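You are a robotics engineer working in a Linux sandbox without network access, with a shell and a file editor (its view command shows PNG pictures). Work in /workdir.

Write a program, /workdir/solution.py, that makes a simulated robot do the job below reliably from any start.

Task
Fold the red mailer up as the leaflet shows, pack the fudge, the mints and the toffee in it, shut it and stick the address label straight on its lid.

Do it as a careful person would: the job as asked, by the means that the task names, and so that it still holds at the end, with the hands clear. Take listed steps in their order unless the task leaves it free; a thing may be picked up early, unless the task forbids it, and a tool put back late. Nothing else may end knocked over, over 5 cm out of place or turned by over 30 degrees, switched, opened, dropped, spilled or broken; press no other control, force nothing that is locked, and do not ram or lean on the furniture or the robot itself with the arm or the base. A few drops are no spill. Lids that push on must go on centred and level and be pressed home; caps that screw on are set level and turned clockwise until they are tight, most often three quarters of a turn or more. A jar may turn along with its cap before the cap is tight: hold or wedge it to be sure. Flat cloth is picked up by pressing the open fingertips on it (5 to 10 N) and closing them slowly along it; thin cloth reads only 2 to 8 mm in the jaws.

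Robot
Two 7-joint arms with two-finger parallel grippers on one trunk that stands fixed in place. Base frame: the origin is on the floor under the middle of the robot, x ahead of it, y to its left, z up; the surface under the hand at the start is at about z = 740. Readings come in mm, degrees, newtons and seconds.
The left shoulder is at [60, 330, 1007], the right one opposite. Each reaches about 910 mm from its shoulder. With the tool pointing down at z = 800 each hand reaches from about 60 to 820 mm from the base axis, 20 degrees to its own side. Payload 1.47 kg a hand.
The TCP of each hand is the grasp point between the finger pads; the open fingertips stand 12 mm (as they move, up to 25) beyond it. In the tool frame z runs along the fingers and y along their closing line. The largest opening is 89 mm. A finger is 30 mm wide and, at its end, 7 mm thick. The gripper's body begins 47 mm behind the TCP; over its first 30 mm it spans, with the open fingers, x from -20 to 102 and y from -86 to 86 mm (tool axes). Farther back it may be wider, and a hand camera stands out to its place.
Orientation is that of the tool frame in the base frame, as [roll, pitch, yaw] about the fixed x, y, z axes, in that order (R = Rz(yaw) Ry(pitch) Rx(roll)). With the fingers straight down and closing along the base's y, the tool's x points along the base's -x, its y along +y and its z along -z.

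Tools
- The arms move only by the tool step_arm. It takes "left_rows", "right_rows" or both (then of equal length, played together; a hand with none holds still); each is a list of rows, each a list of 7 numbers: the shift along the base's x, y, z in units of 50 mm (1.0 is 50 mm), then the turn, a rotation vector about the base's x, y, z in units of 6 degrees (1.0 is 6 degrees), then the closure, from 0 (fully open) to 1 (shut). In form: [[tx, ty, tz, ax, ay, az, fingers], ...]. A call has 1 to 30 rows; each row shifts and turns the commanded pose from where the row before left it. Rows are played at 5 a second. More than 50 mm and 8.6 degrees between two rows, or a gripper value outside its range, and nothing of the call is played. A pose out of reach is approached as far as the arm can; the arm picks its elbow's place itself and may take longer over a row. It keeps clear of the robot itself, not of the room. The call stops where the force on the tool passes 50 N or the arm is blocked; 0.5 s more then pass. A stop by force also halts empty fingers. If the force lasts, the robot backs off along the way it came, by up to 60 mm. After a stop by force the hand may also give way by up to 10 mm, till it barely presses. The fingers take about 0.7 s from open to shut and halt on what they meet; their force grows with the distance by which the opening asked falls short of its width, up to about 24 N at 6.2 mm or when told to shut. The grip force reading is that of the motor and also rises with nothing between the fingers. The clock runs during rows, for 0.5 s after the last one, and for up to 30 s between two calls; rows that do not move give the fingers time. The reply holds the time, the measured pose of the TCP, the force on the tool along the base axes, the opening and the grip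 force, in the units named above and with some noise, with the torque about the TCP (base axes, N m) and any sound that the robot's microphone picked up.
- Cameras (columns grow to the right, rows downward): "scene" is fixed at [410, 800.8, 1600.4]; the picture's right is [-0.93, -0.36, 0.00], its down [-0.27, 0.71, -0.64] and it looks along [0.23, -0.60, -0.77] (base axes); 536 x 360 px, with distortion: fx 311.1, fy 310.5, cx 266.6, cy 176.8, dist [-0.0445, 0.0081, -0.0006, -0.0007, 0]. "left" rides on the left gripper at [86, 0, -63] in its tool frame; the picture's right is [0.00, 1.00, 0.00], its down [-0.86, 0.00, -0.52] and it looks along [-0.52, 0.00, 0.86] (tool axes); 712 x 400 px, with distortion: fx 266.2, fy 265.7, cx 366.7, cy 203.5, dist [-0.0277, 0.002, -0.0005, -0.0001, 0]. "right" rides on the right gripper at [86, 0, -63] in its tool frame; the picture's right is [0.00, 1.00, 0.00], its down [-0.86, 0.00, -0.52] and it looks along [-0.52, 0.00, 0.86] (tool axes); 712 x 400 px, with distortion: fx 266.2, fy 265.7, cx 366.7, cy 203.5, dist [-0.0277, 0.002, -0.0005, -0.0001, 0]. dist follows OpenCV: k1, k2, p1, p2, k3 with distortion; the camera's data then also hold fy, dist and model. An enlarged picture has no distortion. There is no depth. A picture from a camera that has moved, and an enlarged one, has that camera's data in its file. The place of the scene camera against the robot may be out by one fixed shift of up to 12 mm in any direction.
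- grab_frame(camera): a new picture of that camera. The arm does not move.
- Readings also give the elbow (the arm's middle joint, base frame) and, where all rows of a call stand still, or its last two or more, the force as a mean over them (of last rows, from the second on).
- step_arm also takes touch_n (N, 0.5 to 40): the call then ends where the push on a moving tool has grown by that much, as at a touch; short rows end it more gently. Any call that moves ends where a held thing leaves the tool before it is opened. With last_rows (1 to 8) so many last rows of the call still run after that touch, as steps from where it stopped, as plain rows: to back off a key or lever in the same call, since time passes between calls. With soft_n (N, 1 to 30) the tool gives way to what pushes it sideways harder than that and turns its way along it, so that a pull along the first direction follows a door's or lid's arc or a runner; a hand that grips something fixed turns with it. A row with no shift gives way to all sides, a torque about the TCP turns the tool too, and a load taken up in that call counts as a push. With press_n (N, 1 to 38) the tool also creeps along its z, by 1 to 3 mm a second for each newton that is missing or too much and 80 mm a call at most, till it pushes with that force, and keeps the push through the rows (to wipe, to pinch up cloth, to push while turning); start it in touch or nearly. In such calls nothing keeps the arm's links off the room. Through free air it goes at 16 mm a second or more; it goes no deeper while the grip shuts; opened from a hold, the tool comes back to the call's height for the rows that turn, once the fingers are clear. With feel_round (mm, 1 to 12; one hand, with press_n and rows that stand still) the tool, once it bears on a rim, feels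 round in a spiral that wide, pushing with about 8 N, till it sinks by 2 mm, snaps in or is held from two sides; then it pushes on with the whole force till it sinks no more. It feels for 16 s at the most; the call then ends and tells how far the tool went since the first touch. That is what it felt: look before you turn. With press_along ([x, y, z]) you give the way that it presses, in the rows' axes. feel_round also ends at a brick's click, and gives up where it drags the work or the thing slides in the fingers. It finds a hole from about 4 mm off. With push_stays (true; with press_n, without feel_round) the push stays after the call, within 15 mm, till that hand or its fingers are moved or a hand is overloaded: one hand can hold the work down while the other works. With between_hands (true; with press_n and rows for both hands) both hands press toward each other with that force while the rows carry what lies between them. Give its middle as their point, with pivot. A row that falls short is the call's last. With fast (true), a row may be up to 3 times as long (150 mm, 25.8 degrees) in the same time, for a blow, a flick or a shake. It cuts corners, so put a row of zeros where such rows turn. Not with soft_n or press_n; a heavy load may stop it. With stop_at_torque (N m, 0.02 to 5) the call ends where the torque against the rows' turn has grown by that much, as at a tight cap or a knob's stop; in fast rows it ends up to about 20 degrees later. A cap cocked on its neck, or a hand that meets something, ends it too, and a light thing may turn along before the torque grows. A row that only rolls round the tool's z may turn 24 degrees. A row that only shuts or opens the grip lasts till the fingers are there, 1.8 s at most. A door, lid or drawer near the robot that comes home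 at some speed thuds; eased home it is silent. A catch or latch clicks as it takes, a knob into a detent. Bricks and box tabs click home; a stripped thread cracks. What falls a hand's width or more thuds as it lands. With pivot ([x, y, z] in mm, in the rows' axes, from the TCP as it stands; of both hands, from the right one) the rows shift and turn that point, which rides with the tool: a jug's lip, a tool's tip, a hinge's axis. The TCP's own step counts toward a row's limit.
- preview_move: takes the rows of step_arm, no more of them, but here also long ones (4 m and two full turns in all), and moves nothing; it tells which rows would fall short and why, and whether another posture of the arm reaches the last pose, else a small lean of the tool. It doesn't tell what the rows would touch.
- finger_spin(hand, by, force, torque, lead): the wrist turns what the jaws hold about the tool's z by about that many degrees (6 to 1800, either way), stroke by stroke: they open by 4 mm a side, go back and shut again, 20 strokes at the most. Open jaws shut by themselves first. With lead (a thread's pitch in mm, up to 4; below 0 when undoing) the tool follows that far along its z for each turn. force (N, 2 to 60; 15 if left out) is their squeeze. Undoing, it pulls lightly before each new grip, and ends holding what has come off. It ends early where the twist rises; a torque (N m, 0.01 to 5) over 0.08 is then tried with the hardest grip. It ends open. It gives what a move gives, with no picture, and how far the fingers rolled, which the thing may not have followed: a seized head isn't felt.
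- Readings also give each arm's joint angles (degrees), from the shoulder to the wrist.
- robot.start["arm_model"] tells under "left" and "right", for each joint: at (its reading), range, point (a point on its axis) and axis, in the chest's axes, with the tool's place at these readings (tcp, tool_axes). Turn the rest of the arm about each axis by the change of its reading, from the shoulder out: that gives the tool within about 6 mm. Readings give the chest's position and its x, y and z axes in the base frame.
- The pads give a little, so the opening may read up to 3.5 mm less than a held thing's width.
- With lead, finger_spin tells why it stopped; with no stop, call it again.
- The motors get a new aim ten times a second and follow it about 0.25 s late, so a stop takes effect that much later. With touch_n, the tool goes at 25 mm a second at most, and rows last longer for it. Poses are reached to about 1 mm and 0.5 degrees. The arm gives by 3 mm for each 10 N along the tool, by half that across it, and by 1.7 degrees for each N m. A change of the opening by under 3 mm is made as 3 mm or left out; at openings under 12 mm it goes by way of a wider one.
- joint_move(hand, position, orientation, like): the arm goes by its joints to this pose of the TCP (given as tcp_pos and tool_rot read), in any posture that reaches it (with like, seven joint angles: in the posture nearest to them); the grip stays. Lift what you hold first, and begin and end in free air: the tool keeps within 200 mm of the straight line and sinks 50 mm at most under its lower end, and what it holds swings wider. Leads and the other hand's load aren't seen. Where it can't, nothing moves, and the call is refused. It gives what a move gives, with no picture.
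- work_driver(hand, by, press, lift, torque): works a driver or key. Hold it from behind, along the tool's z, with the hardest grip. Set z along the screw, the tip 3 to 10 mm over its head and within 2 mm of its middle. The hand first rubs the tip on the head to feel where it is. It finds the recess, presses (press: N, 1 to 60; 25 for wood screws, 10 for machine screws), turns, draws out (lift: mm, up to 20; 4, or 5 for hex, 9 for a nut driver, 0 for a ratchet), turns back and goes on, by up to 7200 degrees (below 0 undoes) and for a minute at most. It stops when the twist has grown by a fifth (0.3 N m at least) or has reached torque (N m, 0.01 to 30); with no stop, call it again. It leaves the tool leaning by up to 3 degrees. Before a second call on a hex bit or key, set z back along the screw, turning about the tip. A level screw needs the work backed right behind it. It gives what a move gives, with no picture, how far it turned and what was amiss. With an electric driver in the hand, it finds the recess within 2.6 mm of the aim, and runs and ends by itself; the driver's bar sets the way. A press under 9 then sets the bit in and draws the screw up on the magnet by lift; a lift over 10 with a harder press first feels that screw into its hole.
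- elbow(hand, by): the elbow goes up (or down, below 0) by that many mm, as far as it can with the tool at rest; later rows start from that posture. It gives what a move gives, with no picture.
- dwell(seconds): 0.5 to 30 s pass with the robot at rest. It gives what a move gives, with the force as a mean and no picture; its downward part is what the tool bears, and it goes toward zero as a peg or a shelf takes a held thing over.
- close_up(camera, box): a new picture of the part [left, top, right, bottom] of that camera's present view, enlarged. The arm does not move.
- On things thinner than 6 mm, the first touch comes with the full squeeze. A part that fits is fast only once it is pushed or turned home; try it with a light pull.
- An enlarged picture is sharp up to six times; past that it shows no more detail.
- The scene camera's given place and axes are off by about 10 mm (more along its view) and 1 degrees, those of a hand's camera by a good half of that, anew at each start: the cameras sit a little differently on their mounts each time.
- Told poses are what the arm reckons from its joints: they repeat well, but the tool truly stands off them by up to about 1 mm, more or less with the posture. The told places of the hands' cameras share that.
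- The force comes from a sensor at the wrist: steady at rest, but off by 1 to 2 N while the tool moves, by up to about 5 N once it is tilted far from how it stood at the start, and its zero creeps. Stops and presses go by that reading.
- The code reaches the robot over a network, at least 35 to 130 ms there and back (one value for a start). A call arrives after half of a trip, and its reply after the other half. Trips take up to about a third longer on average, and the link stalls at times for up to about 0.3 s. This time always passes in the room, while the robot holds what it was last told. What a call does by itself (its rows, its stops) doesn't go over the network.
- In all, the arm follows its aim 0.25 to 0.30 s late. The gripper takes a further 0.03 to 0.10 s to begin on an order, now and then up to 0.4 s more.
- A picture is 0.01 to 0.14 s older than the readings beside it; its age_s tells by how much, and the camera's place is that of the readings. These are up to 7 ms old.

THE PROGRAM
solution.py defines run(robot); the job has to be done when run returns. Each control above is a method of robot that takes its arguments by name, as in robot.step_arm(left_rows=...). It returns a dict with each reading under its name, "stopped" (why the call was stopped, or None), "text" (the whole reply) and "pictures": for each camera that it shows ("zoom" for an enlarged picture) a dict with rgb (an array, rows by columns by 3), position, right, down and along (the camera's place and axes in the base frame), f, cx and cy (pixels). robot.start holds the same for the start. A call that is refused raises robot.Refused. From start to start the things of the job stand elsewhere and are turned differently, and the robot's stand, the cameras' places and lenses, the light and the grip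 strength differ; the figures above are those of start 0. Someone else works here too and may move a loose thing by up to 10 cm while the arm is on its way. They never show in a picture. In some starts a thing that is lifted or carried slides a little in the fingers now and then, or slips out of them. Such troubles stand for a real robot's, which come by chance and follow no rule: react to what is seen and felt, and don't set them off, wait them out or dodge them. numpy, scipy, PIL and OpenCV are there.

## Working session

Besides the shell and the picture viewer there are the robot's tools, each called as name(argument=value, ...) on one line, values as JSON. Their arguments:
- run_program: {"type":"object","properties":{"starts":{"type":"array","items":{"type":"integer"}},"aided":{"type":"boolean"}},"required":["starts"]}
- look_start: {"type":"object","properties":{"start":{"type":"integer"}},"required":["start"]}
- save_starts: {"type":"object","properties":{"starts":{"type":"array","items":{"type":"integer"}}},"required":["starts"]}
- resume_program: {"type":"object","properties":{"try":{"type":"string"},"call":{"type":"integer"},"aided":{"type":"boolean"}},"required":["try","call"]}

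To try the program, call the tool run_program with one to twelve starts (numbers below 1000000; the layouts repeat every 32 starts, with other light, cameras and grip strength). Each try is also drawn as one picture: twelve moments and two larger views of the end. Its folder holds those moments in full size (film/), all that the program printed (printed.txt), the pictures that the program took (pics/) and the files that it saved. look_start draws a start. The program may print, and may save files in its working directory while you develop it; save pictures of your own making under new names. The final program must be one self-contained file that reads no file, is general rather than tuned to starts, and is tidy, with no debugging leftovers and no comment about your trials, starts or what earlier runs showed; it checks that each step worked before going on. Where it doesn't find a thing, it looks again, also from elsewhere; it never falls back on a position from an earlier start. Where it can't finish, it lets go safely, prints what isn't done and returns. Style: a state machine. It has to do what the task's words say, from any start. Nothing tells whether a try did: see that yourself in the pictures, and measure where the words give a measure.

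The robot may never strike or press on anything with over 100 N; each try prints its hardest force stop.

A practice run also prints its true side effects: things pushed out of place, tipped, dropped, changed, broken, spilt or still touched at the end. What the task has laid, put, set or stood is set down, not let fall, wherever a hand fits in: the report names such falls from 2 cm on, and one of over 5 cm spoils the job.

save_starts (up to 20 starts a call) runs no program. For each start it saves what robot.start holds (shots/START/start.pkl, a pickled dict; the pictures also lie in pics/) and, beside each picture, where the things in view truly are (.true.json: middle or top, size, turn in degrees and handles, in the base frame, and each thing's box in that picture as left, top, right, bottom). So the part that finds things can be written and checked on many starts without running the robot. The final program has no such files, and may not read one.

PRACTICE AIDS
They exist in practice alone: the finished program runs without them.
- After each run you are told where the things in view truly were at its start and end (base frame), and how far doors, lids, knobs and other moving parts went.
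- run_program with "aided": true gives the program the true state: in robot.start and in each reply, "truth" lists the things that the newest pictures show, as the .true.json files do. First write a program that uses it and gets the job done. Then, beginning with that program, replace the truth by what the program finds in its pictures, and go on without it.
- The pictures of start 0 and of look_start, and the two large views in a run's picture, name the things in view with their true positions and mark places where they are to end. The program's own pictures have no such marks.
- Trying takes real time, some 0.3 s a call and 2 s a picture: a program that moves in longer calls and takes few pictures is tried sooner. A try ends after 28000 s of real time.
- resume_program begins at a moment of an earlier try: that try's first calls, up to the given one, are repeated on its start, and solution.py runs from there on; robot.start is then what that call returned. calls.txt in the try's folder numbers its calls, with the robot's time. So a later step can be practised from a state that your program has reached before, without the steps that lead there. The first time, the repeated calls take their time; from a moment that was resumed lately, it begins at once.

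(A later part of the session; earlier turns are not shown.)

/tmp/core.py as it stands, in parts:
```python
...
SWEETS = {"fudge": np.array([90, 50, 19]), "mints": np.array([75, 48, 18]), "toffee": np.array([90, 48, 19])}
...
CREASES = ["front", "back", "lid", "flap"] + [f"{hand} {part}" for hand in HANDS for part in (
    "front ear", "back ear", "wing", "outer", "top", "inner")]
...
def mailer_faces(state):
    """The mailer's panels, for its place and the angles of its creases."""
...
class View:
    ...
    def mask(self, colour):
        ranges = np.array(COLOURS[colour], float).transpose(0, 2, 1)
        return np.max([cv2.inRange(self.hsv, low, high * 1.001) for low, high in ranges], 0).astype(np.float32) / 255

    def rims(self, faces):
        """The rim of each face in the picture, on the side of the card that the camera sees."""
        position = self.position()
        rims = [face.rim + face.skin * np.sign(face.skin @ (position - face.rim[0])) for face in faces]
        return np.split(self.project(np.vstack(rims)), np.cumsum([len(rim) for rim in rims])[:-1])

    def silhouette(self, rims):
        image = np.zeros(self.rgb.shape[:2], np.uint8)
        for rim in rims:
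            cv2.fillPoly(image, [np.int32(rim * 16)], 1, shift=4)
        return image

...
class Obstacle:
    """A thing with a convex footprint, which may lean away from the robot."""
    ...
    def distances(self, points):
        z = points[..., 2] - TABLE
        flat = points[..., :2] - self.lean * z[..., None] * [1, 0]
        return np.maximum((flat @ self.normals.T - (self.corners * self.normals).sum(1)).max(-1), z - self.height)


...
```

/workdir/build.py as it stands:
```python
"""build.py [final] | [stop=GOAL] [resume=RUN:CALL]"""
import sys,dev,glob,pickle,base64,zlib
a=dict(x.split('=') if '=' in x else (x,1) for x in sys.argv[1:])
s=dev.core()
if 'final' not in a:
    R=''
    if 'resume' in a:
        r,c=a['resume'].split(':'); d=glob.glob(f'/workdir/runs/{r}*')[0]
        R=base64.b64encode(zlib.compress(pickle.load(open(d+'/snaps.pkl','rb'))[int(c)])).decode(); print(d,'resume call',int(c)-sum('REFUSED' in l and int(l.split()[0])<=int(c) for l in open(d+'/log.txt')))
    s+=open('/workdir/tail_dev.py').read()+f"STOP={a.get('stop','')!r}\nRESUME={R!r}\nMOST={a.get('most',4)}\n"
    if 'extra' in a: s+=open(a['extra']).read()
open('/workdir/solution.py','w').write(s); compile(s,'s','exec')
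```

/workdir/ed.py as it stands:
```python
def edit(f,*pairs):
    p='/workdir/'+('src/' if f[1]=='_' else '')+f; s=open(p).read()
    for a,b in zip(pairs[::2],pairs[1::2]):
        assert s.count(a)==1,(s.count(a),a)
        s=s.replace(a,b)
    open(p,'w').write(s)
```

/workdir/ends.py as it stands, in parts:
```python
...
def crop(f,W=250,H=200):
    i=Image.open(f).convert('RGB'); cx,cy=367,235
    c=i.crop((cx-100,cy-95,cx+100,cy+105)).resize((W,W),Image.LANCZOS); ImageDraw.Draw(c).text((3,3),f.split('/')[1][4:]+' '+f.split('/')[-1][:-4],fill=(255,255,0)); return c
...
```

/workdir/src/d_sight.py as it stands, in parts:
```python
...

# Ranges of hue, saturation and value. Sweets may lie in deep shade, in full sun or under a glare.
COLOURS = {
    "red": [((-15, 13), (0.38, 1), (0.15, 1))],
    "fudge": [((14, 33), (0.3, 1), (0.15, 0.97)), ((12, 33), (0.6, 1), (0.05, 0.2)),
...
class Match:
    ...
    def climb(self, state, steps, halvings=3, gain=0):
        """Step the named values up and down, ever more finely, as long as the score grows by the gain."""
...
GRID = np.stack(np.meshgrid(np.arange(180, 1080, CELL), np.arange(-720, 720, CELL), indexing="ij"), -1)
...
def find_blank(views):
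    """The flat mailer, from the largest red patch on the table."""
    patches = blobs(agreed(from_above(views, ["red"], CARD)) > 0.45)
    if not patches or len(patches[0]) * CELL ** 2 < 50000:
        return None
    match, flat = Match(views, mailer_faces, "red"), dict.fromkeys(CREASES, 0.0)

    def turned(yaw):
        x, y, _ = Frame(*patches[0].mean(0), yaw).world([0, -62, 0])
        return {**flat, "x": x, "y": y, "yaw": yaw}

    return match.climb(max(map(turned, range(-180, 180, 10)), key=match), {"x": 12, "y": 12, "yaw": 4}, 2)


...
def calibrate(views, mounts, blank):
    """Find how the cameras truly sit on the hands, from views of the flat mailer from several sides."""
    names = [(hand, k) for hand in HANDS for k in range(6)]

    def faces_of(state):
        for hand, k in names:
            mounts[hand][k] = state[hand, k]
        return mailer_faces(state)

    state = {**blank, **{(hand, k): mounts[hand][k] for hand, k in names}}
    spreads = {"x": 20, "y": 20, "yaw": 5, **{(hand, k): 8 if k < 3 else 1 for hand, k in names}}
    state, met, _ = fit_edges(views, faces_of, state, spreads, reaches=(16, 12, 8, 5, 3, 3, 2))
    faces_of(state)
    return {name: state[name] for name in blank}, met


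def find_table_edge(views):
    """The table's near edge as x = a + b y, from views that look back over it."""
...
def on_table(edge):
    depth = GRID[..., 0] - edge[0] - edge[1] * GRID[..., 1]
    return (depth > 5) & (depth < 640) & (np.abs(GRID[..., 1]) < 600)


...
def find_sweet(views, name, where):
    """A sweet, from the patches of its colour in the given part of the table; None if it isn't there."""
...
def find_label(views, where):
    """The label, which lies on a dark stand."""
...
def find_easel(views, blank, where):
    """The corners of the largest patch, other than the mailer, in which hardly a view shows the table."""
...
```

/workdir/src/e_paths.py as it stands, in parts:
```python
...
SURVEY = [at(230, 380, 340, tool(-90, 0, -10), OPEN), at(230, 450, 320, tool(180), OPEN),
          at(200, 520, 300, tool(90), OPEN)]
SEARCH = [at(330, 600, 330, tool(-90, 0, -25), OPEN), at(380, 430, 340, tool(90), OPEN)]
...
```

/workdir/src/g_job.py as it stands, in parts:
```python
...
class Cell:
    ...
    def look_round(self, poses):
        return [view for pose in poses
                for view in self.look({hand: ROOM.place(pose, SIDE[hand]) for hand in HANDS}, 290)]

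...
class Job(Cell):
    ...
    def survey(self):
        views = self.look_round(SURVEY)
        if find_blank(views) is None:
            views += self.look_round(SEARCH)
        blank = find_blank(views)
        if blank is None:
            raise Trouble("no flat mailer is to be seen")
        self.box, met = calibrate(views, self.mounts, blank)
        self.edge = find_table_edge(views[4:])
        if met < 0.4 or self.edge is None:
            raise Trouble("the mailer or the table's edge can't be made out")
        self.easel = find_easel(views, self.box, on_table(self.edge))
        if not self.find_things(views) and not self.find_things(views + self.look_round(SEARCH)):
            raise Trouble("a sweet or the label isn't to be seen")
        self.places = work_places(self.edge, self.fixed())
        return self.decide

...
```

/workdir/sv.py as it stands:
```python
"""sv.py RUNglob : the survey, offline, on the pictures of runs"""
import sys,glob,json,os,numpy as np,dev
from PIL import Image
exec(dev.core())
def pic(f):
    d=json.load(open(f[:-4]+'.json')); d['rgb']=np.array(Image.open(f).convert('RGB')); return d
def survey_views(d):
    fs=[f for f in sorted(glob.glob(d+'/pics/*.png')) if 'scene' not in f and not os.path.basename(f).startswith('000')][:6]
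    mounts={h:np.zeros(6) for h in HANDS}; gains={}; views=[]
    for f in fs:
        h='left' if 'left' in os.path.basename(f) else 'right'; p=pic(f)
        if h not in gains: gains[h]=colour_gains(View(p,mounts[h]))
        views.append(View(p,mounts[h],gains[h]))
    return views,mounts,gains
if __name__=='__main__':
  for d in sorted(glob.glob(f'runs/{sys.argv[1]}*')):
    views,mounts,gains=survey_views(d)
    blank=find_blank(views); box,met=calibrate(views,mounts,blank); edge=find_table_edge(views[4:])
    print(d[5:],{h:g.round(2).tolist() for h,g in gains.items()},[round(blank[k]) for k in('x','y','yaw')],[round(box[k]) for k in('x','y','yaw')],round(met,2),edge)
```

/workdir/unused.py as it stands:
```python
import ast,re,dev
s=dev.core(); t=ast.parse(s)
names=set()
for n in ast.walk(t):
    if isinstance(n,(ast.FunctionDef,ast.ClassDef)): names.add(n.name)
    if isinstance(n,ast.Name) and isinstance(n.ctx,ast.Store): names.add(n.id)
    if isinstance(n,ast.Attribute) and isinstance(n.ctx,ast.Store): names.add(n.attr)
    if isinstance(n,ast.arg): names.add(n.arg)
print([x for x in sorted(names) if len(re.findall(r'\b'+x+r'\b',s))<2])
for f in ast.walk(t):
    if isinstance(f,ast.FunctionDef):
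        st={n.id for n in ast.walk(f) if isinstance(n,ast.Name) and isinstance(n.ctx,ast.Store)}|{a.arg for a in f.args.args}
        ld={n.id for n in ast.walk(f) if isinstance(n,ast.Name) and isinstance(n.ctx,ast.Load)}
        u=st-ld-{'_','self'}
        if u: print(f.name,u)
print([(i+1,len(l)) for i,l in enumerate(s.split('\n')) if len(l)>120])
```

View /workdir/pics/t.png

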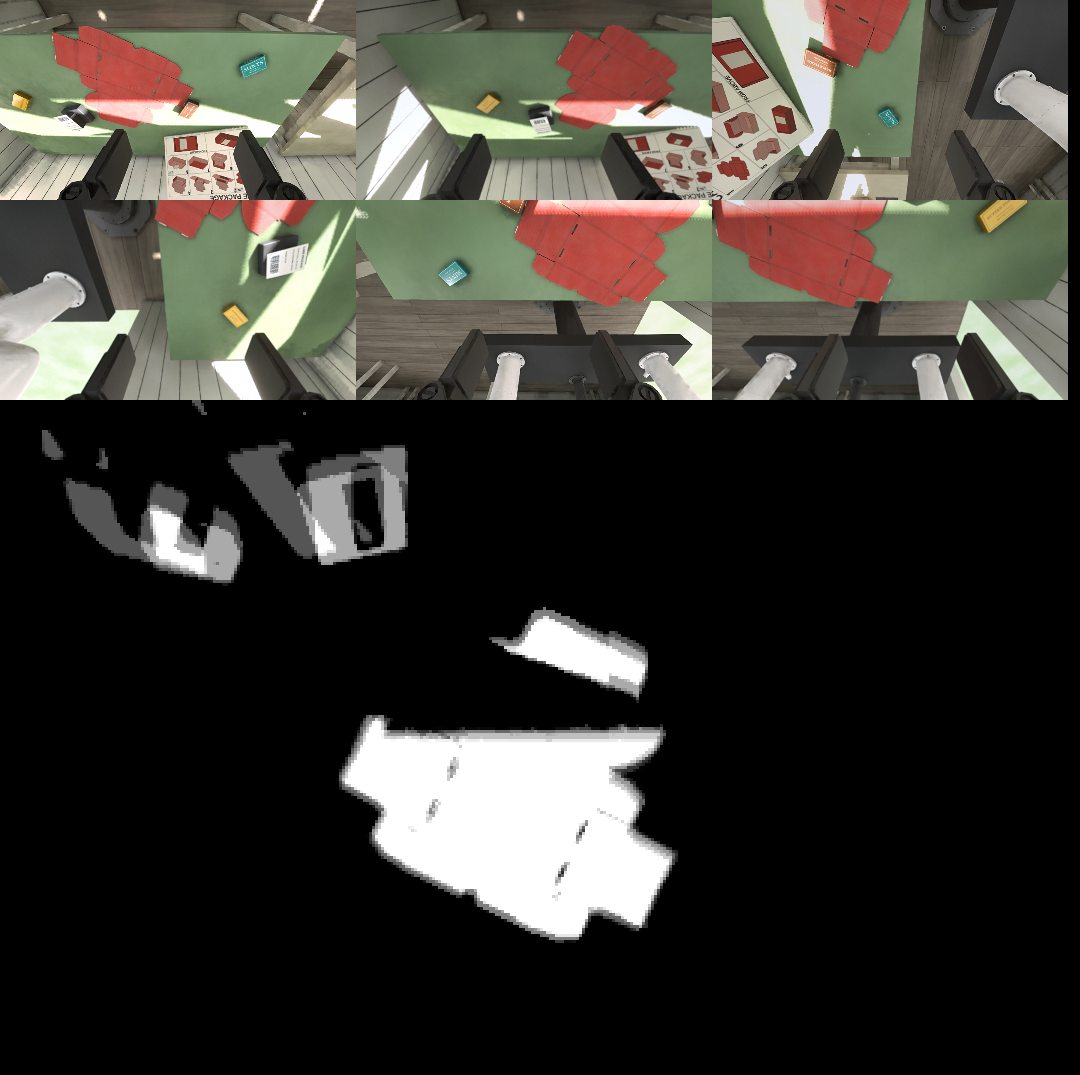

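```bash
cd /workdir; cat > t274b.py <<'E'
import sv,glob,numpy as np,cv2
from sv import *
d=glob.glob('runs/089_start274*')[0]
views,mounts,gains=survey_views(d)
print(gains)
flat=dict.fromkeys(CREASES,0.0)
st={**flat,'x':520,'y':41,'yaw':-116}
for v in views:
    sil=cv2.erode(v.silhouette(v.rims(mailer_faces(st))),np.ones((9,9)))
    m=(sil>0)&(v.mask('red')<0.5)&(v.hsv[...,2]>0.8)
    if m.sum()>20: print(m.sum(),np.percentile(v.hsv[m],[5,25,50,75,95],axis=0).round(2).T.tolist(), np.median(v.rgb[m],0))
from PIL import Image
Image.fromarray(np.vstack([np.uint8(views[0].rgb),np.uint8(views[1].rgb)])).resize((1068,1200)).save('pics/t.png')
E
python3 t274b.py; ls runs | wc -l; sed -n 337,420p src/g_job.py
```

```text
{'left': array([0.94040495, 1.        , 1.0561282 ]), 'right': array([0.9594737 , 1.        , 1.05280697])}
3766 [[4.98, 5.98, 6.7, 7.4, 8.85], [0.14, 0.16, 0.18, 0.2, 0.32], [0.99, 1.0, 1.0, 1.0, 1.0]] [255.      214.      209.11339]
2967 [[3.45, 3.91, 4.15, 4.5, 5.11], [0.29, 0.32, 0.34, 0.35, 0.37], [0.97, 0.98, 0.98, 0.98, 0.99]] [250.12868 172.      166.3435 ]
1754 [[5.25, 6.53, 7.85, 8.82, 11.38], [0.13, 0.16, 0.17, 0.21, 0.34], [0.88, 0.88, 0.89, 0.89, 0.9]] [225.95288 192.      186.9347 ]
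2341 [[2.96, 3.62, 4.03, 4.46, 5.11], [0.19, 0.21, 0.23, 0.25, 0.34], [0.97, 0.97, 0.98, 0.98, 0.99]] [248.91086 196.      192.66368]
5510 [[3.83, 4.56, 5.29, 6.03, 6.77], [0.15, 0.17, 0.2, 0.26, 0.35], [0.99, 1.0, 1.0, 1.0, 1.0]] [255.      208.      203.83275]
4110 [[3.15, 3.74, 4.18, 4.67, 5.38], [0.19, 0.21, 0.25, 0.31, 0.36], [0.87, 0.88, 0.89, 0.9, 0.9]] [226.98993 175.      170.55473]
207
        return self.place_blank

    def place_blank(self):
        """Two fingertips drag the blank square to the table's edge, with its front wall overhanging.

        They slip a little, so they aim beyond the goal when a short drag has not sufficed.
        """
        goal, short = self.places[0], 0
        for _ in range(14):
            self.watch()
            if self.in_place():
                return self.lift_lid if self.box["back"] < 35 else self.decide
            shift, angle = self.frame.offset(goal)
            short = short + 1 if shift < 15 and angle < 8 else 0
            aim = part_way(self.frame, goal, ramp(short, [1, 3], [1, 2]))
            route = drag_route(self.box, aim, self.edge, self.fixed(), self.loose())
            frames = [frame for frame in frames_along(route, 30, 6) if self.frame.offset(frame)[1] <= 62]
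            turned = wrap(frames[-1].yaw - self.frame.yaw)
            across = 0 if angle <= 45 else wrap(-90 - turned / 2 - self.frame.yaw)
            grips = [Frame(*frame.world([0, -12, 0])[:2], frame.yaw + across) for frame in frames]
            ways = {hand: [grip.place(DRAGGER, SIDE[hand]) for grip in grips] for hand in HANDS}
            self.hands.bring(ways, 100)
            self.drag(ways, 7)
            self.box.update(x=frames[-1].x, y=frames[-1].y, yaw=frames[-1].yaw)
        raise Trouble("the blank doesn't come to its place")

    # ---- front and back wall

    def raise_back(self):
        return self.clear_table if self.box["back"] < 35 else self.crease_back

    def lift_lid(self):
        """One hand tips the blank over the table's edge, so that the other gets under the lid and raises it."""
        hands, edge = self.hands, self.edge_v()
        level = seesaw(edge, 0)
        aside = shifted(level, 60, 0, 130)._replace(axes=tool(90))
        hand = self.worker(UNDER_LID + LID_ARC[:5], [shifted(level, z=60), seesaw(edge, 27)])
        holder = OTHER[hand]
        self.unsure = [either("back", 0, 70)]
        self.start(holder, [aside, shifted(level, z=60), shifted(level, z=8)], [seesaw(edge, 27)])
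        self.start(hand, UNDER_LID[:1], UNDER_LID + BACK_WALL_DOWN)
        self.follow(holder, [level], step=3, wait=1)
        self.follow(holder, [seesaw(edge, tilt) for tilt in (9, 18, 27)], twist=3, wait=2)
        self.follow(hand, UNDER_LID[1:], step=15)
        self.follow(holder, [seesaw(edge, tilt) for tilt in (18, 9, 0, -3)], twist=3, wait=1)
        hands.press(holder, 16, stay=True)
        self.follow(hand, LID_ARC[:5], step=12, wait=1)
        self.follow(hand, LID_ARC[3::-1] + [BESIDE_LID], step=20)
        hands.move({holder: [hands.by(holder, z=60), self.of(holder, aside)]})
        return self.check

    def crease_back(self):
        """The back wall is folded far over, so that it springs back to upright."""
        behind = swung(LID_ARC[0], np.array([0, 59, 0]), turn(x=self.box["back"] - 48))._replace(axes=LIFTER)
        way = [shifted(behind, 105), behind] + [pose for pose in BACK_WALL_DOWN[1:] if pose.tip[1] < behind.tip[1]]
        hand = self.worker(way + BACK_WALL_FREE, ON_SIDE_PANEL)
        self.unsure = [wall_settings("back")]
        self.start(OTHER[hand], ON_SIDE_PANEL)
        self.hands.press(OTHER[hand], 22, stay=True)
        self.start(hand, way[:1], way + BACK_WALL_FREE)
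        self.follow(hand, way[1:-1], step=15)
        self.follow(hand, way[-1:], step=8)
        self.overfold(hand, 1, 135, 158)
        self.follow(hand, BACK_WALL_FREE, step=15)
        return self.check

    def raise_front(self):
        overhangs = -95 < self.edge_v() < -54 and self.frame.offset(self.places[0])[1] < 10
        return self.crease_front if overhangs or self.box["front"] > 30 else self.place_blank

    def crease_front(self):
        """A finger scoops the front wall up from below the table's edge and folds it far over."""
        hand = self.worker(TO_FRONT + SCOOP + FRONT_WALL_UP, ON_FLOOR)
        self.unsure = [wall_settings("front")]
        self.start(OTHER[hand], ON_FLOOR, high=200)
        self.hands.press(OTHER[hand], 25, stay=True)
        self.start(hand, TO_FRONT, SCOOP + FRONT_WALL_UP + FRONT_WALL_FREE)
        self.follow(hand, SCOOP, step=4)
        self.follow(hand, FRONT_WALL_UP, step=6)
        self.overfold(hand, -1, 150, 164)
        self.follow(hand, FRONT_WALL_FREE, step=12)
        self.follow(OTHER[hand], ON_FLOOR[1::-1])
        return self.check
```

View /workdir/pics/t.png

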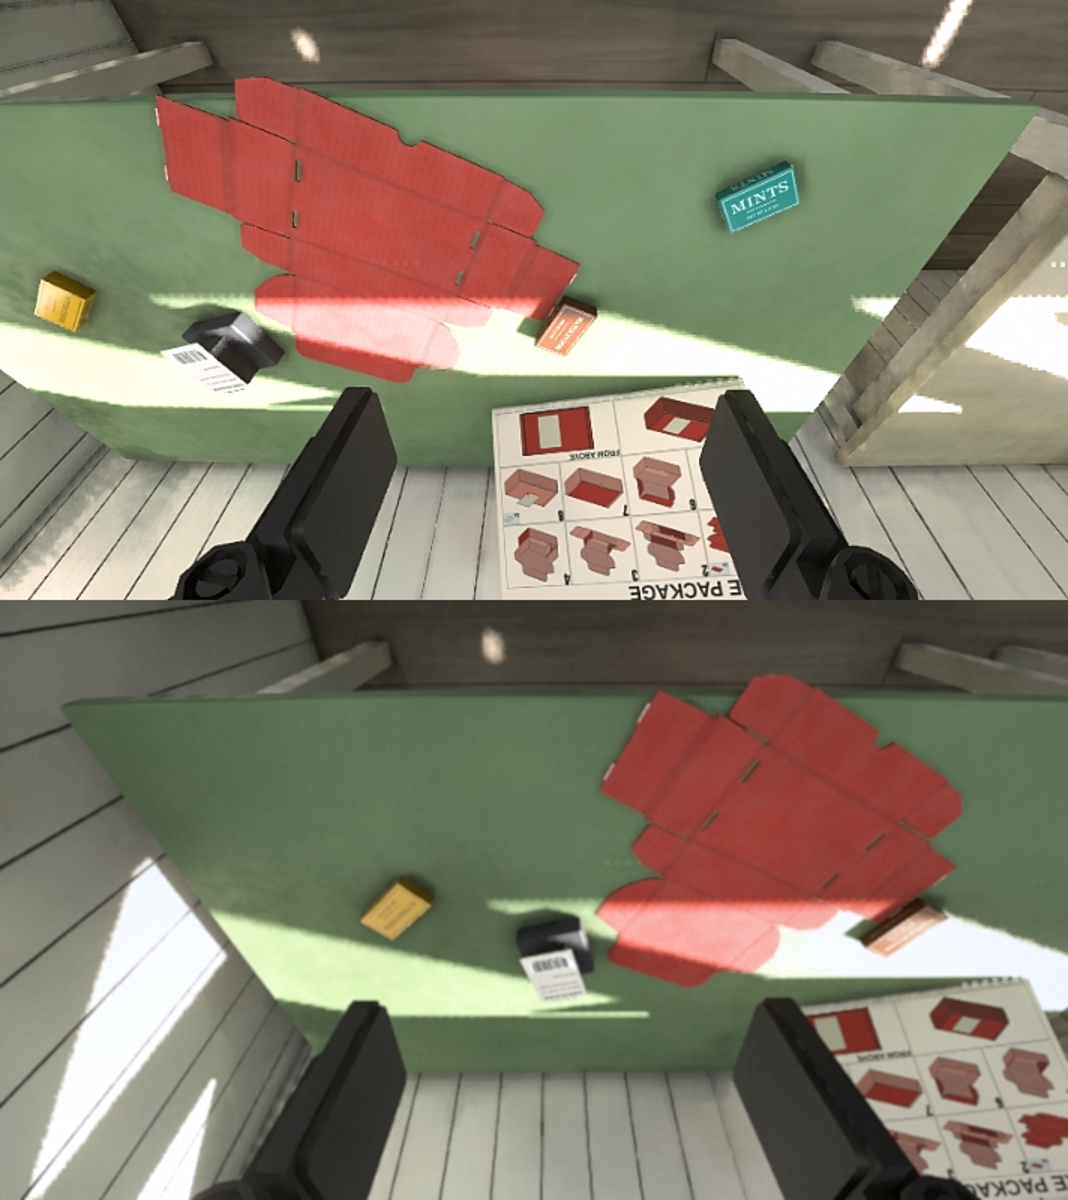

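```bash
cd /workdir; cp -r src src_089; PYTHONPATH=. python3 - <<'E'
from ed import edit
edit('d_sight.py',
'''# Ranges of hue, saturation and value. Sweets may lie in deep shade, in full sun or under a glare.
COLOURS = {
    "red": [((-15, 13), (0.38, 1), (0.15, 1))],''',
'''# Ranges of hue, saturation and value. Things may lie in deep shade, in full sun or under a glare.
COLOURS = {
    "red": [((-15, 13), (0.38, 1), (0.15, 1)), ((-10, 11), (0.12, 0.38), (0.85, 1))],''',
'''    return match.climb(max(map(turned, range(-180, 180, 10)), key=match), {"x": 12, "y": 12, "yaw": 4}, 2)
''',
'''    rough = [match.climb(turned(yaw), {"x": 24, "y": 24, "yaw": 10}, 0) for yaw in range(-180, 180, 30)]
    return match.climb(max(rough, key=match), {"x": 12, "y": 12, "yaw": 4}, 2)
''',
'''    state = {**blank, **{(hand, k): mounts[hand][k] for hand, k in names}}
''','''    state = {**blank, **dict.fromkeys(names, 0.0)}
''')
E
cat > sv2.py <<'E'
"""sv2.py RUNglob : the whole survey, offline, against the truth"""
import sv,sys,glob,time,re,os,json
from sv import *
from multiprocessing import Pool
def one(d):
    try:
        views,mounts,gains=survey_views(d)
        if len(views)<6: return d[5:]+' few'
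        t=time.process_time(); blank=find_blank(views); t=time.process_time()-t
        box,met=calibrate(views,mounts,blank); edge=find_table_edge(views[4:])
        easel=find_easel(views,box,on_table(edge))
        where=on_table(edge)
        if easel is not None: where&=Obstacle(easel,275).distances(np.dstack([GRID,np.zeros(GRID.shape[:2])]))>10
        r=lambda s: None if not s else [round(s[k]) for k in('x','y','yaw')]
        return f"{d[5:]} t{t:.1f} {r(blank)} {r(box)} met {met:.2f} edge {edge.round(2).tolist()} easel {None if easel is None else (easel.min(0).round().astype(int).tolist(),easel.max(0).round().astype(int).tolist())} {[r(find_sweet(views,n,where)) for n in SWEETS]} {r(find_label(views,where))}"
    except Exception as e: return d[5:]+' '+repr(e)
if __name__=='__main__':
    ds=[d for a in sys.argv[1:] for d in sorted(glob.glob(f'runs/{a}*'))]
    with Pool(os.cpu_count()) as p:
        for l in p.imap(one,ds): print(l,flush=True)
E
nproc; time python3 sv2.py 089; ls runs/089_start274*; cat dev.py | head -30
```

```text
2
089_start258 t3.3 [485, -29, -89] [487, -32, -89] met 1.00 edge [332.0, 0.01] easel ([820, 8], [980, 460]) [[691, 141, 165], [514, 328, 48], [419, -530, 30]] [546, -386, -68]
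089_start260 t4.1 [410, -43, -62] [411, -44, -62] met 1.00 edge [282.0, -0.0] easel ([672, 64], [924, 600]) [[418, 271, 39], [575, 265, 22], [343, -302, 70]] [679, -352, -82]
089_start262 t4.1 [461, -13, -87] [462, -13, -87] met 1.00 edge [282.0, 0.0] easel ([688, 140], [924, 600]) [[531, 398, 70], [549, 286, 104], [422, -340, 129]] [583, -329, -89]
089_start264 t4.0 [574, -51, -90] [572, -51, -90] met 0.99 edge [428.0, 0.01] easel ([908, 80], [1072, 560]) [[543, 264, 80], [728, 361, 124], [528, -385, 146]] [753, -366, -117]
089_start265 t3.7 [508, 32, -112] [507, 33, -111] met 0.99 edge [282.0, -0.0] easel ([636, 296], [924, 600]) [[360, 285, 76], [461, 299, -8], [490, -313, 80]] [654, -246, -120]
089_start266 t3.6 [501, 113, -115] [502, 114, -114] met 0.99 edge [330.0, 0.0] easel ([732, 244], [972, 600]) [[478, 408, 138], [637, 498, 100], [409, -132, -3]] [658, -145, -93]
089_start268 t3.5 [540, 12, -73] [540, 13, -72] met 1.00 edge [430.0, -0.0] easel ([868, 128], [1072, 600]) [[686, 241, 158], [634, 388, 168], [616, -408, 138]] [797, -296, -116]
089_start269 t3.9 [454, -84, -64] [452, -80, -65] met 1.00 edge [282.0, -0.0] easel ([692, 184], [924, 600]) [[346, 253, 52], [472, 271, 30], [405, -341, 140]] [549, -349, -54]
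089_start271 t3.9 [528, 27, 40] [526, 27, 39] met 1.00 edge [332.0, 0.01] easel ([712, 252], [976, 600]) [[584, 420, 142], [420, 439, 156], [486, -303, 146]] [673, -187, -84]
089_start272 t3.7 [418, -153, -72] [418, -150, -72] met 1.00 edge [282.0, 0.0] easel ([620, 24], [924, 568]) [[393, 201, 80], [501, 236, 74], [326, -428, 114]] [420, -439, -86]
089_start274 t3.3 [519, 43, -116] [519, 41, -115] met 0.98 edge [379.0, -0.01] easel ([684, 136], [1020, 600]) [[668, 250, 158], [474, 448, 122], [631, -434, 133]] [695, -228, -74]
089_start275 t3.7 [531, -40, -58] [527, -41, -59] met 1.00 edge [382.0, -0.0] easel ([780, 68], [1024, 572]) [[504, 287, 138], [628, 279, 24], [469, -462, 144]] [630, -410, -76]
calls.txt
film
film.png
pics
printed.txt
solution.py
"""development helpers: assemble sources"""
import glob,sys
def core(*parts): return ''.join(open(f).read() for f in sorted(glob.glob('/workdir/src/*.py')) if not parts or f.split('/')[-1][0] in parts)
real	0m44.067s
user	1m23.774s
sys	0m1.242s
```

```bash
cd /workdir; PYTHONPATH=. python3 - <<'E'
from ed import edit
edit('g_job.py',
'''        views = self.look_round(SURVEY)
        if find_blank(views) is None:
            views += self.look_round(SEARCH)
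        blank = find_blank(views)
''','''        """A second survey starts afresh and takes in more views."""
        self.mounts = {hand: np.zeros(6) for hand in HANDS}
        views = self.look_round(SURVEY + SEARCH if self.visits["trouble"] else SURVEY)
        blank = find_blank(views)
''')
E
grep -n "^SURVEY\|^SEARCH" -A3 src/e_paths.py; python3 unused.py; python3 build.py; ls shots | wc -l; ls shots | sort -n | tr '\n' ' '; time python3 sv2.py 083 074 073
```

```text
3:SURVEY = [at(230, 380, 340, tool(-90, 0, -10), OPEN), at(230, 450, 320, tool(180), OPEN),
4-          at(200, 520, 300, tool(90), OPEN)]
5:SEARCH = [at(330, 600, 330, tool(-90, 0, -25), OPEN), at(380, 430, 340, tool(90), OPEN)]
6-REST = at(280, 400, 320, tool(0), OPEN)
7-WATCH = at(190, 0, 210, tool(0, 20), OPEN)
8-WATCH_HIGH = at(210, 0, 290, tool(0, 25), OPEN)
['__call__']
[]
32
0 1 2 3 4 5 6 7 8 9 10 11 12 13 14 15 16 17 18 19 20 21 22 23 24 25 26 27 28 29 30 31 083_start224 t3.8 [524, 87, -84] [524, 90, -85] met 1.00 edge [380.0, 0.01] easel ([792, 204], [1024, 600]) [[573, 455, 0], [503, 540, 160], [503, -200, 21]] [749, -229, -56]
083_start225 t3.9 [463, -128, -127] [462, -130, -127] met 0.97 edge [282.0, 0.0] easel ([496, 128], [924, 600]) [[386, 334, 76], [344, 212, 92], [460, -408, 132]] [573, -445, -104]
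083_start227 t3.9 [542, 93, -85] [540, 93, -84] met 0.99 edge [427.0, 0.01] easel ([896, 200], [1072, 600]) [[763, 315, 35], [511, 415, 112], [857, -85, 150]] [681, -321, -108]
083_start229 t3.8 [548, -61, -85] [548, -62, -86] met 1.00 edge [382.0, -0.0] easel ([784, 56], [1024, 600]) [[486, 246, 78], [708, 183, -5], [524, -375, 51]] [690, -275, -83]
083_start231 t4.5 [637, -141, 26] [635, -139, 26] met 0.99 edge [330.0, -0.0] easel ([748, 116], [972, 588]) [[434, 256, 36], [633, 245, 46], [442, -361, 73]] [586, -364, -121]
083_start235 t3.5 [562, -26, -90] [561, -24, -91] met 1.00 edge [382.0, 0.0] easel ([868, 60], [1024, 516]) [[511, 251, 58], [741, 230, 16], [435, -294, 50]] [549, -372, -75]
083_start238 t4.2 [525, -132, 146] [531, -134, 145] met 1.00 edge [330.0, -0.0] easel ([780, -56], [972, 392]) [[424, 159, -2], [664, 190, 38], [506, -532, 74]] [678, -416, -127]
083_start241 t4.1 [418, 115, -119] [415, 116, -118] met 1.00 edge [282.0, 0.0] easel ([668, 296], [924, 600]) [[417, 535, 126], [585, 362, 105], [427, -277, 44]] [549, -250, -80]
083_start244 t3.9 [591, -49, -114] [592, -49, -114] met 0.99 edge [430.0, -0.0] easel ([788, 120], [1072, 600]) [[476, 154, 92], [617, 256, 9], [570, -518, 153]] [779, -429, -106]
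083_start248 t3.9 [588, 2, -88] [588, 4, -87] met 1.00 edge [480.0, -0.01] easel ([928, 124], [1076, 600]) [[598, 341, 100], [815, 241, -1], [567, -325, 48]] [693, -391, -90]
083_start251 t4.5 [447, 2, -77] [445, 2, -77] met 1.00 edge [282.0, 0.0] easel ([652, 272], [924, 600]) [[386, 449, 33], [566, 291, 20], [432, -273, 108]] [605, -236, -128]
083_start254 t3.8 [443, 11, -112] [443, 14, -112] met 1.00 edge [282.0, 0.0] easel ([688, 100], [924, 600]) [[417, 311, 126], [601, 296, 78], [401, -390, 90]] [556, -360, -93]
074_start192 t3.8 [524, 87, -85] [524, 89, -85] met 1.00 edge [378.0, 0.0] easel ([796, 204], [1020, 600]) [[574, 453, -4], [504, 539, 156], [503, -201, 21]] [749, -231, -57]
074_start195 t3.9 [539, 93, -83] [542, 93, -84] met 1.00 edge [430.0, -0.0] easel ([892, 200], [1072, 600]) [[763, 317, 36], [509, 414, 112], [857, -82, 151]] [683, -316, -108]
074_start199 t4.4 [637, -135, 26] [635, -139, 26] met 1.00 edge [334.0, -0.0] easel ([748, 116], [976, 600]) [[435, 258, 40], [634, 244, 46], [442, -361, 74]] [586, -364, -121]
074_start207 t3.7 [528, 23, 39] [527, 27, 40] met 1.00 edge [334.0, -0.0] easel ([720, 252], [976, 600]) [[583, 423, 144], [420, 440, 155], [487, -306, 145]] [675, -189, -84]
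074_start208 t3.9 [418, -150, -72] [419, -150, -72] met 1.00 edge [282.0, 0.0] easel ([620, 28], [924, 576]) [[394, 203, 81], [501, 237, 75], [326, -428, 114]] [422, -438, -86]
074_start209 t3.9 [413, 115, -118] [415, 115, -118] met 1.00 edge [282.0, 0.0] easel ([668, 292], [924, 600]) [[417, 530, 126], [584, 359, 108], [428, -276, 44]] [549, -247, -80]
074_start210 t4.2 [522, 46, -116] [520, 41, -116] met 1.00 edge [380.0, -0.01] easel ([804, 124], [1020, 600]) [[669, 250, 156], [474, 450, 120], [630, -434, 133]] [695, -229, -75]
074_start212 t3.8 [592, -52, -116] [591, -48, -114] met 0.99 edge [430.0, 0.0] easel ([788, 120], [1072, 600]) [[477, 155, 92], [618, 257, 8], [567, -517, 152]] [776, -429, -106]
074_start213 t3.4 [529, 18, -88] [527, 19, -89] met 0.99 edge [330.0, 0.0] easel ([728, 184], [972, 600]) [[461, 327, -8], [619, 324, 162], [424, -320, 14]] [569, -348, -74]
074_start215 t3.9 [493, -7, -112] [492, -5, -111] met 1.00 edge [334.0, 0.0] easel ([768, 172], [976, 600]) [[645, 236, 138], [509, 342, 108], [468, -345, 76]] [637, -323, -109]
074_start219 t4.3 [445, 2, -77] [445, 1, -77] met 1.00 edge [282.0, -0.0] easel ([648, 272], [924, 600]) [[385, 449, 34], [566, 294, 16], [433, -274, 109]] [605, -236, -128]
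074_start223 t3.9 [464, 18, -79] [462, 13, -79] met 1.00 edge [330.0, -0.0] easel ([732, 144], [972, 600]) [[426, 294, 100], [534, 275, 72], [408, -408, 100]] [658, -375, -113]
073_start161 t4.0 [462, -127, -128] [462, -130, -127] met 0.98 edge [282.0, 0.0] easel ([492, 128], [924, 600]) [[384, 335, 78], [342, 211, 91], [461, -409, 131]] [575, -445, -104]
073_start162 t3.4 [484, -31, -88] [486, -31, -88] met 1.00 edge [332.0, 0.01] easel ([820, 12], [976, 460]) [[689, 143, 164], [512, 329, 48], [420, -529, 31]] [546, -385, -67]
073_start164 t4.1 [409, -45, -61] [411, -44, -62] met 1.00 edge [279.0, 0.01] easel ([672, 60], [928, 600]) [[420, 271, 38], [573, 265, 23], [343, -302, 69]] [678, -352, -82]
073_start166 t3.4 [460, -8, -88] [463, -13, -87] met 1.00 edge [282.0, 0.0] easel ([692, 140], [924, 600]) [[532, 397, 70], [550, 287, 106], [424, -340, 129]] [584, -328, -89]
073_start169 t3.7 [510, 33, -112] [507, 33, -112] met 1.00 edge [282.0, -0.0] easel ([636, 296], [924, 600]) [[361, 284, 74], [462, 297, -10], [488, -311, 80]] [652, -244, -120]
073_start170 t3.7 [501, 114, -114] [501, 115, -114] met 0.99 edge [330.0, -0.0] easel ([732, 248], [972, 600]) [[476, 410, 140], [633, 503, 98], [409, -132, -3]] [660, -144, -93]
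073_start172 t3.6 [541, 12, -72] [540, 12, -72] met 1.00 edge [430.0, -0.0] easel ([868, 152], [1072, 596]) [[688, 240, 156], [634, 388, 160], [616, -409, 139]] [797, -297, -116]
073_start173 t3.8 [452, -81, -65] [452, -82, -65] met 1.00 edge [279.0, -0.01] easel ([692, 188], [920, 600]) [[344, 252, 56], [470, 269, 30], [408, -345, 140]] [552, -350, -54]
073_start174 t3.8 [526, -130, -215] [529, -134, -215] met 1.00 edge [330.0, -0.0] easel ([784, -60], [972, 392]) [[424, 161, -2], [664, 189, 34], [505, -533, 74]] [675, -417, -128]
073_start188 t3.4 [553, 89, -100] [553, 88, -100] met 1.00 edge [382.0, 0.0] easel ([780, 220], [1024, 600]) [[600, 370, 62], [441, 372, 116], [561, -315, 132]] [698, -250, -123]
real	2m4.610s
user	4m1.592s
sys	0m3.723s
```

save_starts(starts=[400,401,402,403,404,405,406,407,408,409,410,411,412,413,414,415,416,417,418,419])

```text
shots/400: start.pkl, pics/000_scene.true.json, pics/000_right.true.json, pics/000_left.true.json
shots/401: start.pkl, pics/000_scene.true.json, pics/000_right.true.json, pics/000_left.true.json
shots/402: start.pkl, pics/000_scene.true.json, pics/000_right.true.json, pics/000_left.true.json
shots/403: start.pkl, pics/000_scene.true.json, pics/000_right.true.json, pics/000_left.true.json
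shots/404: start.pkl, pics/000_scene.true.json, pics/000_right.true.json, pics/000_left.true.json
shots/405: start.pkl, pics/000_scene.true.json, pics/000_right.true.json, pics/000_left.true.json
shots/406: start.pkl, pics/000_scene.true.json, pics/000_right.true.json, pics/000_left.true.json
shots/407: start.pkl, pics/000_scene.true.json, pics/000_right.true.json, pics/000_left.true.json
shots/408: start.pkl, pics/000_scene.true.json, pics/000_right.true.json, pics/000_left.true.json
shots/409: start.pkl, pics/000_scene.true.json, pics/000_right.true.json, pics/000_left.true.json
shots/410: start.pkl, pics/000_scene.true.json, pics/000_right.true.json, pics/000_left.true.json
shots/411: start.pkl, pics/000_scene.true.json, pics/000_right.true.json, pics/000_left.true.json
shots/412: start.pkl, pics/000_scene.true.json, pics/000_right.true.json, pics/000_left.true.json
shots/413: start.pkl, pics/000_scene.true.json, pics/000_right.true.json, pics/000_left.true.json
shots/414: start.pkl, pics/000_scene.true.json, pics/000_right.true.json, pics/000_left.true.json
shots/415: start.pkl, pics/000_scene.true.json, pics/000_right.true.json, pics/000_left.true.json
shots/416: start.pkl, pics/000_scene.true.json, pics/000_right.true.json, pics/000_left.true.json
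shots/417: start.pkl, pics/000_scene.true.json, pics/000_right.true.json, pics/000_left.true.json
shots/418: start.pkl, pics/000_scene.true.json, pics/000_right.true.json, pics/000_left.true.json
shots/419: start.pkl, pics/000_scene.true.json, pics/000_right.true.json, pics/000_left.true.json
```

save_starts(starts=[420,421,422,423,424,425,426,427,428,429,430,431,432,433,434,435,436,437,438,439])

```text
shots/420: start.pkl, pics/000_scene.true.json, pics/000_right.true.json, pics/000_left.true.json
shots/421: start.pkl, pics/000_scene.true.json, pics/000_right.true.json, pics/000_left.true.json
shots/422: start.pkl, pics/000_scene.true.json, pics/000_right.true.json, pics/000_left.true.json
shots/423: start.pkl, pics/000_scene.true.json, pics/000_right.true.json, pics/000_left.true.json
shots/424: start.pkl, pics/000_scene.true.json, pics/000_right.true.json, pics/000_left.true.json
shots/425: start.pkl, pics/000_scene.true.json, pics/000_right.true.json, pics/000_left.true.json
shots/426: start.pkl, pics/000_scene.true.json, pics/000_right.true.json, pics/000_left.true.json
shots/427: start.pkl, pics/000_scene.true.json, pics/000_right.true.json, pics/000_left.true.json
shots/428: start.pkl, pics/000_scene.true.json, pics/000_right.true.json, pics/000_left.true.json
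shots/429: start.pkl, pics/000_scene.true.json, pics/000_right.true.json, pics/000_left.true.json
shots/430: start.pkl, pics/000_scene.true.json, pics/000_right.true.json, pics/000_left.true.json
shots/431: start.pkl, pics/000_scene.true.json, pics/000_right.true.json, pics/000_left.true.json
shots/432: start.pkl, pics/000_scene.true.json, pics/000_right.true.json, pics/000_left.true.json
shots/433: start.pkl, pics/000_scene.true.json, pics/000_right.true.json, pics/000_left.true.json
shots/434: start.pkl, pics/000_scene.true.json, pics/000_right.true.json, pics/000_left.true.json
shots/435: start.pkl, pics/000_scene.true.json, pics/000_right.true.json, pics/000_left.true.json
shots/436: start.pkl, pics/000_scene.true.json, pics/000_right.true.json, pics/000_left.true.json
shots/437: start.pkl, pics/000_scene.true.json, pics/000_right.true.json, pics/000_left.true.json
shots/438: start.pkl, pics/000_scene.true.json, pics/000_right.true.json, pics/000_left.true.json
shots/439: start.pkl, pics/000_scene.true.json, pics/000_right.true.json, pics/000_left.true.json
```

save_starts(starts=[440,441,442,443,444,445,446,447,448,449,450,451,452,453,454,455,456,457,458,459])

```text
shots/440: start.pkl, pics/000_scene.true.json, pics/000_right.true.json, pics/000_left.true.json
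shots/441: start.pkl, pics/000_scene.true.json, pics/000_right.true.json, pics/000_left.true.json
shots/442: start.pkl, pics/000_scene.true.json, pics/000_right.true.json, pics/000_left.true.json
shots/443: start.pkl, pics/000_scene.true.json, pics/000_right.true.json, pics/000_left.true.json
shots/444: start.pkl, pics/000_scene.true.json, pics/000_right.true.json, pics/000_left.true.json
shots/445: start.pkl, pics/000_scene.true.json, pics/000_right.true.json, pics/000_left.true.json
shots/446: start.pkl, pics/000_scene.true.json, pics/000_right.true.json, pics/000_left.true.json
shots/447: start.pkl, pics/000_scene.true.json, pics/000_right.true.json, pics/000_left.true.json
shots/448: start.pkl, pics/000_scene.true.json, pics/000_right.true.json, pics/000_left.true.json
shots/449: start.pkl, pics/000_scene.true.json, pics/000_right.true.json, pics/000_left.true.json
shots/450: start.pkl, pics/000_scene.true.json, pics/000_right.true.json, pics/000_left.true.json
shots/451: start.pkl, pics/000_scene.true.json, pics/000_right.true.json, pics/000_left.true.json
shots/452: start.pkl, pics/000_scene.true.json, pics/000_right.true.json, pics/000_left.true.json
shots/453: start.pkl, pics/000_scene.true.json, pics/000_right.true.json, pics/000_left.true.json
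shots/454: start.pkl, pics/000_scene.true.json, pics/000_right.true.json, pics/000_left.true.json
shots/455: start.pkl, pics/000_scene.true.json, pics/000_right.true.json, pics/000_left.true.json
shots/456: start.pkl, pics/000_scene.true.json, pics/000_right.true.json, pics/000_left.true.json
shots/457: start.pkl, pics/000_scene.true.json, pics/000_right.true.json, pics/000_left.true.json
shots/458: start.pkl, pics/000_scene.true.json, pics/000_right.true.json, pics/000_left.true.json
shots/459: start.pkl, pics/000_scene.true.json, pics/000_right.true.json, pics/000_left.true.json
```

save_starts(starts=[460,461,462,463,464,465,466,467,468,469,470,471,472,473,474,475,476,477,478,479])

```text
shots/460: start.pkl, pics/000_scene.true.json, pics/000_right.true.json, pics/000_left.true.json
shots/461: start.pkl, pics/000_scene.true.json, pics/000_right.true.json, pics/000_left.true.json
shots/462: start.pkl, pics/000_scene.true.json, pics/000_right.true.json, pics/000_left.true.json
shots/463: start.pkl, pics/000_scene.true.json, pics/000_right.true.json, pics/000_left.true.json
shots/464: start.pkl, pics/000_scene.true.json, pics/000_right.true.json, pics/000_left.true.json
shots/465: start.pkl, pics/000_scene.true.json, pics/000_right.true.json, pics/000_left.true.json
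shots/466: start.pkl, pics/000_scene.true.json, pics/000_right.true.json, pics/000_left.true.json
shots/467: start.pkl, pics/000_scene.true.json, pics/000_right.true.json, pics/000_left.true.json
shots/468: start.pkl, pics/000_scene.true.json, pics/000_right.true.json, pics/000_left.true.json
shots/469: start.pkl, pics/000_scene.true.json, pics/000_right.true.json, pics/000_left.true.json
shots/470: start.pkl, pics/000_scene.true.json, pics/000_right.true.json, pics/000_left.true.json
shots/471: start.pkl, pics/000_scene.true.json, pics/000_right.true.json, pics/000_left.true.json
shots/472: start.pkl, pics/000_scene.true.json, pics/000_right.true.json, pics/000_left.true.json
shots/473: start.pkl, pics/000_scene.true.json, pics/000_right.true.json, pics/000_left.true.json
shots/474: start.pkl, pics/000_scene.true.json, pics/000_right.true.json, pics/000_left.true.json
shots/475: start.pkl, pics/000_scene.true.json, pics/000_right.true.json, pics/000_left.true.json
shots/476: start.pkl, pics/000_scene.true.json, pics/000_right.true.json, pics/000_left.true.json
shots/477: start.pkl, pics/000_scene.true.json, pics/000_right.true.json, pics/000_left.true.json
shots/478: start.pkl, pics/000_scene.true.json, pics/000_right.true.json, pics/000_left.true.json
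shots/479: start.pkl, pics/000_scene.true.json, pics/000_right.true.json, pics/000_left.true.json
```

```bash
cd /workdir; ls shots/400/pics; cat > scan.py <<'E'
import sys,numpy as np
from PIL import Image,ImageDraw
ss=list(range(int(sys.argv[1]),int(sys.argv[2])))
W,H=200,125
out=Image.new('RGB',(W*8,H*((len(ss)+7)//8)))
for i,s in enumerate(ss):
    im=Image.open(f'shots/{s}/pics/000_scene.png').convert('RGB').crop((70,40,430,265)).resize((W,H))
    ImageDraw.Draw(im).text((2,2),str(s),fill=(255,255,0))
    out.paste(im,(i%8*W,i//8*H))
out.save('pics/t.png')
E
python3 scan.py 400 480
```

```text
000_left.json
000_left.png
000_left.true.json
000_right.json
000_right.png
000_right.true.json
000_scene.json
000_scene.png
000_scene.true.json
```

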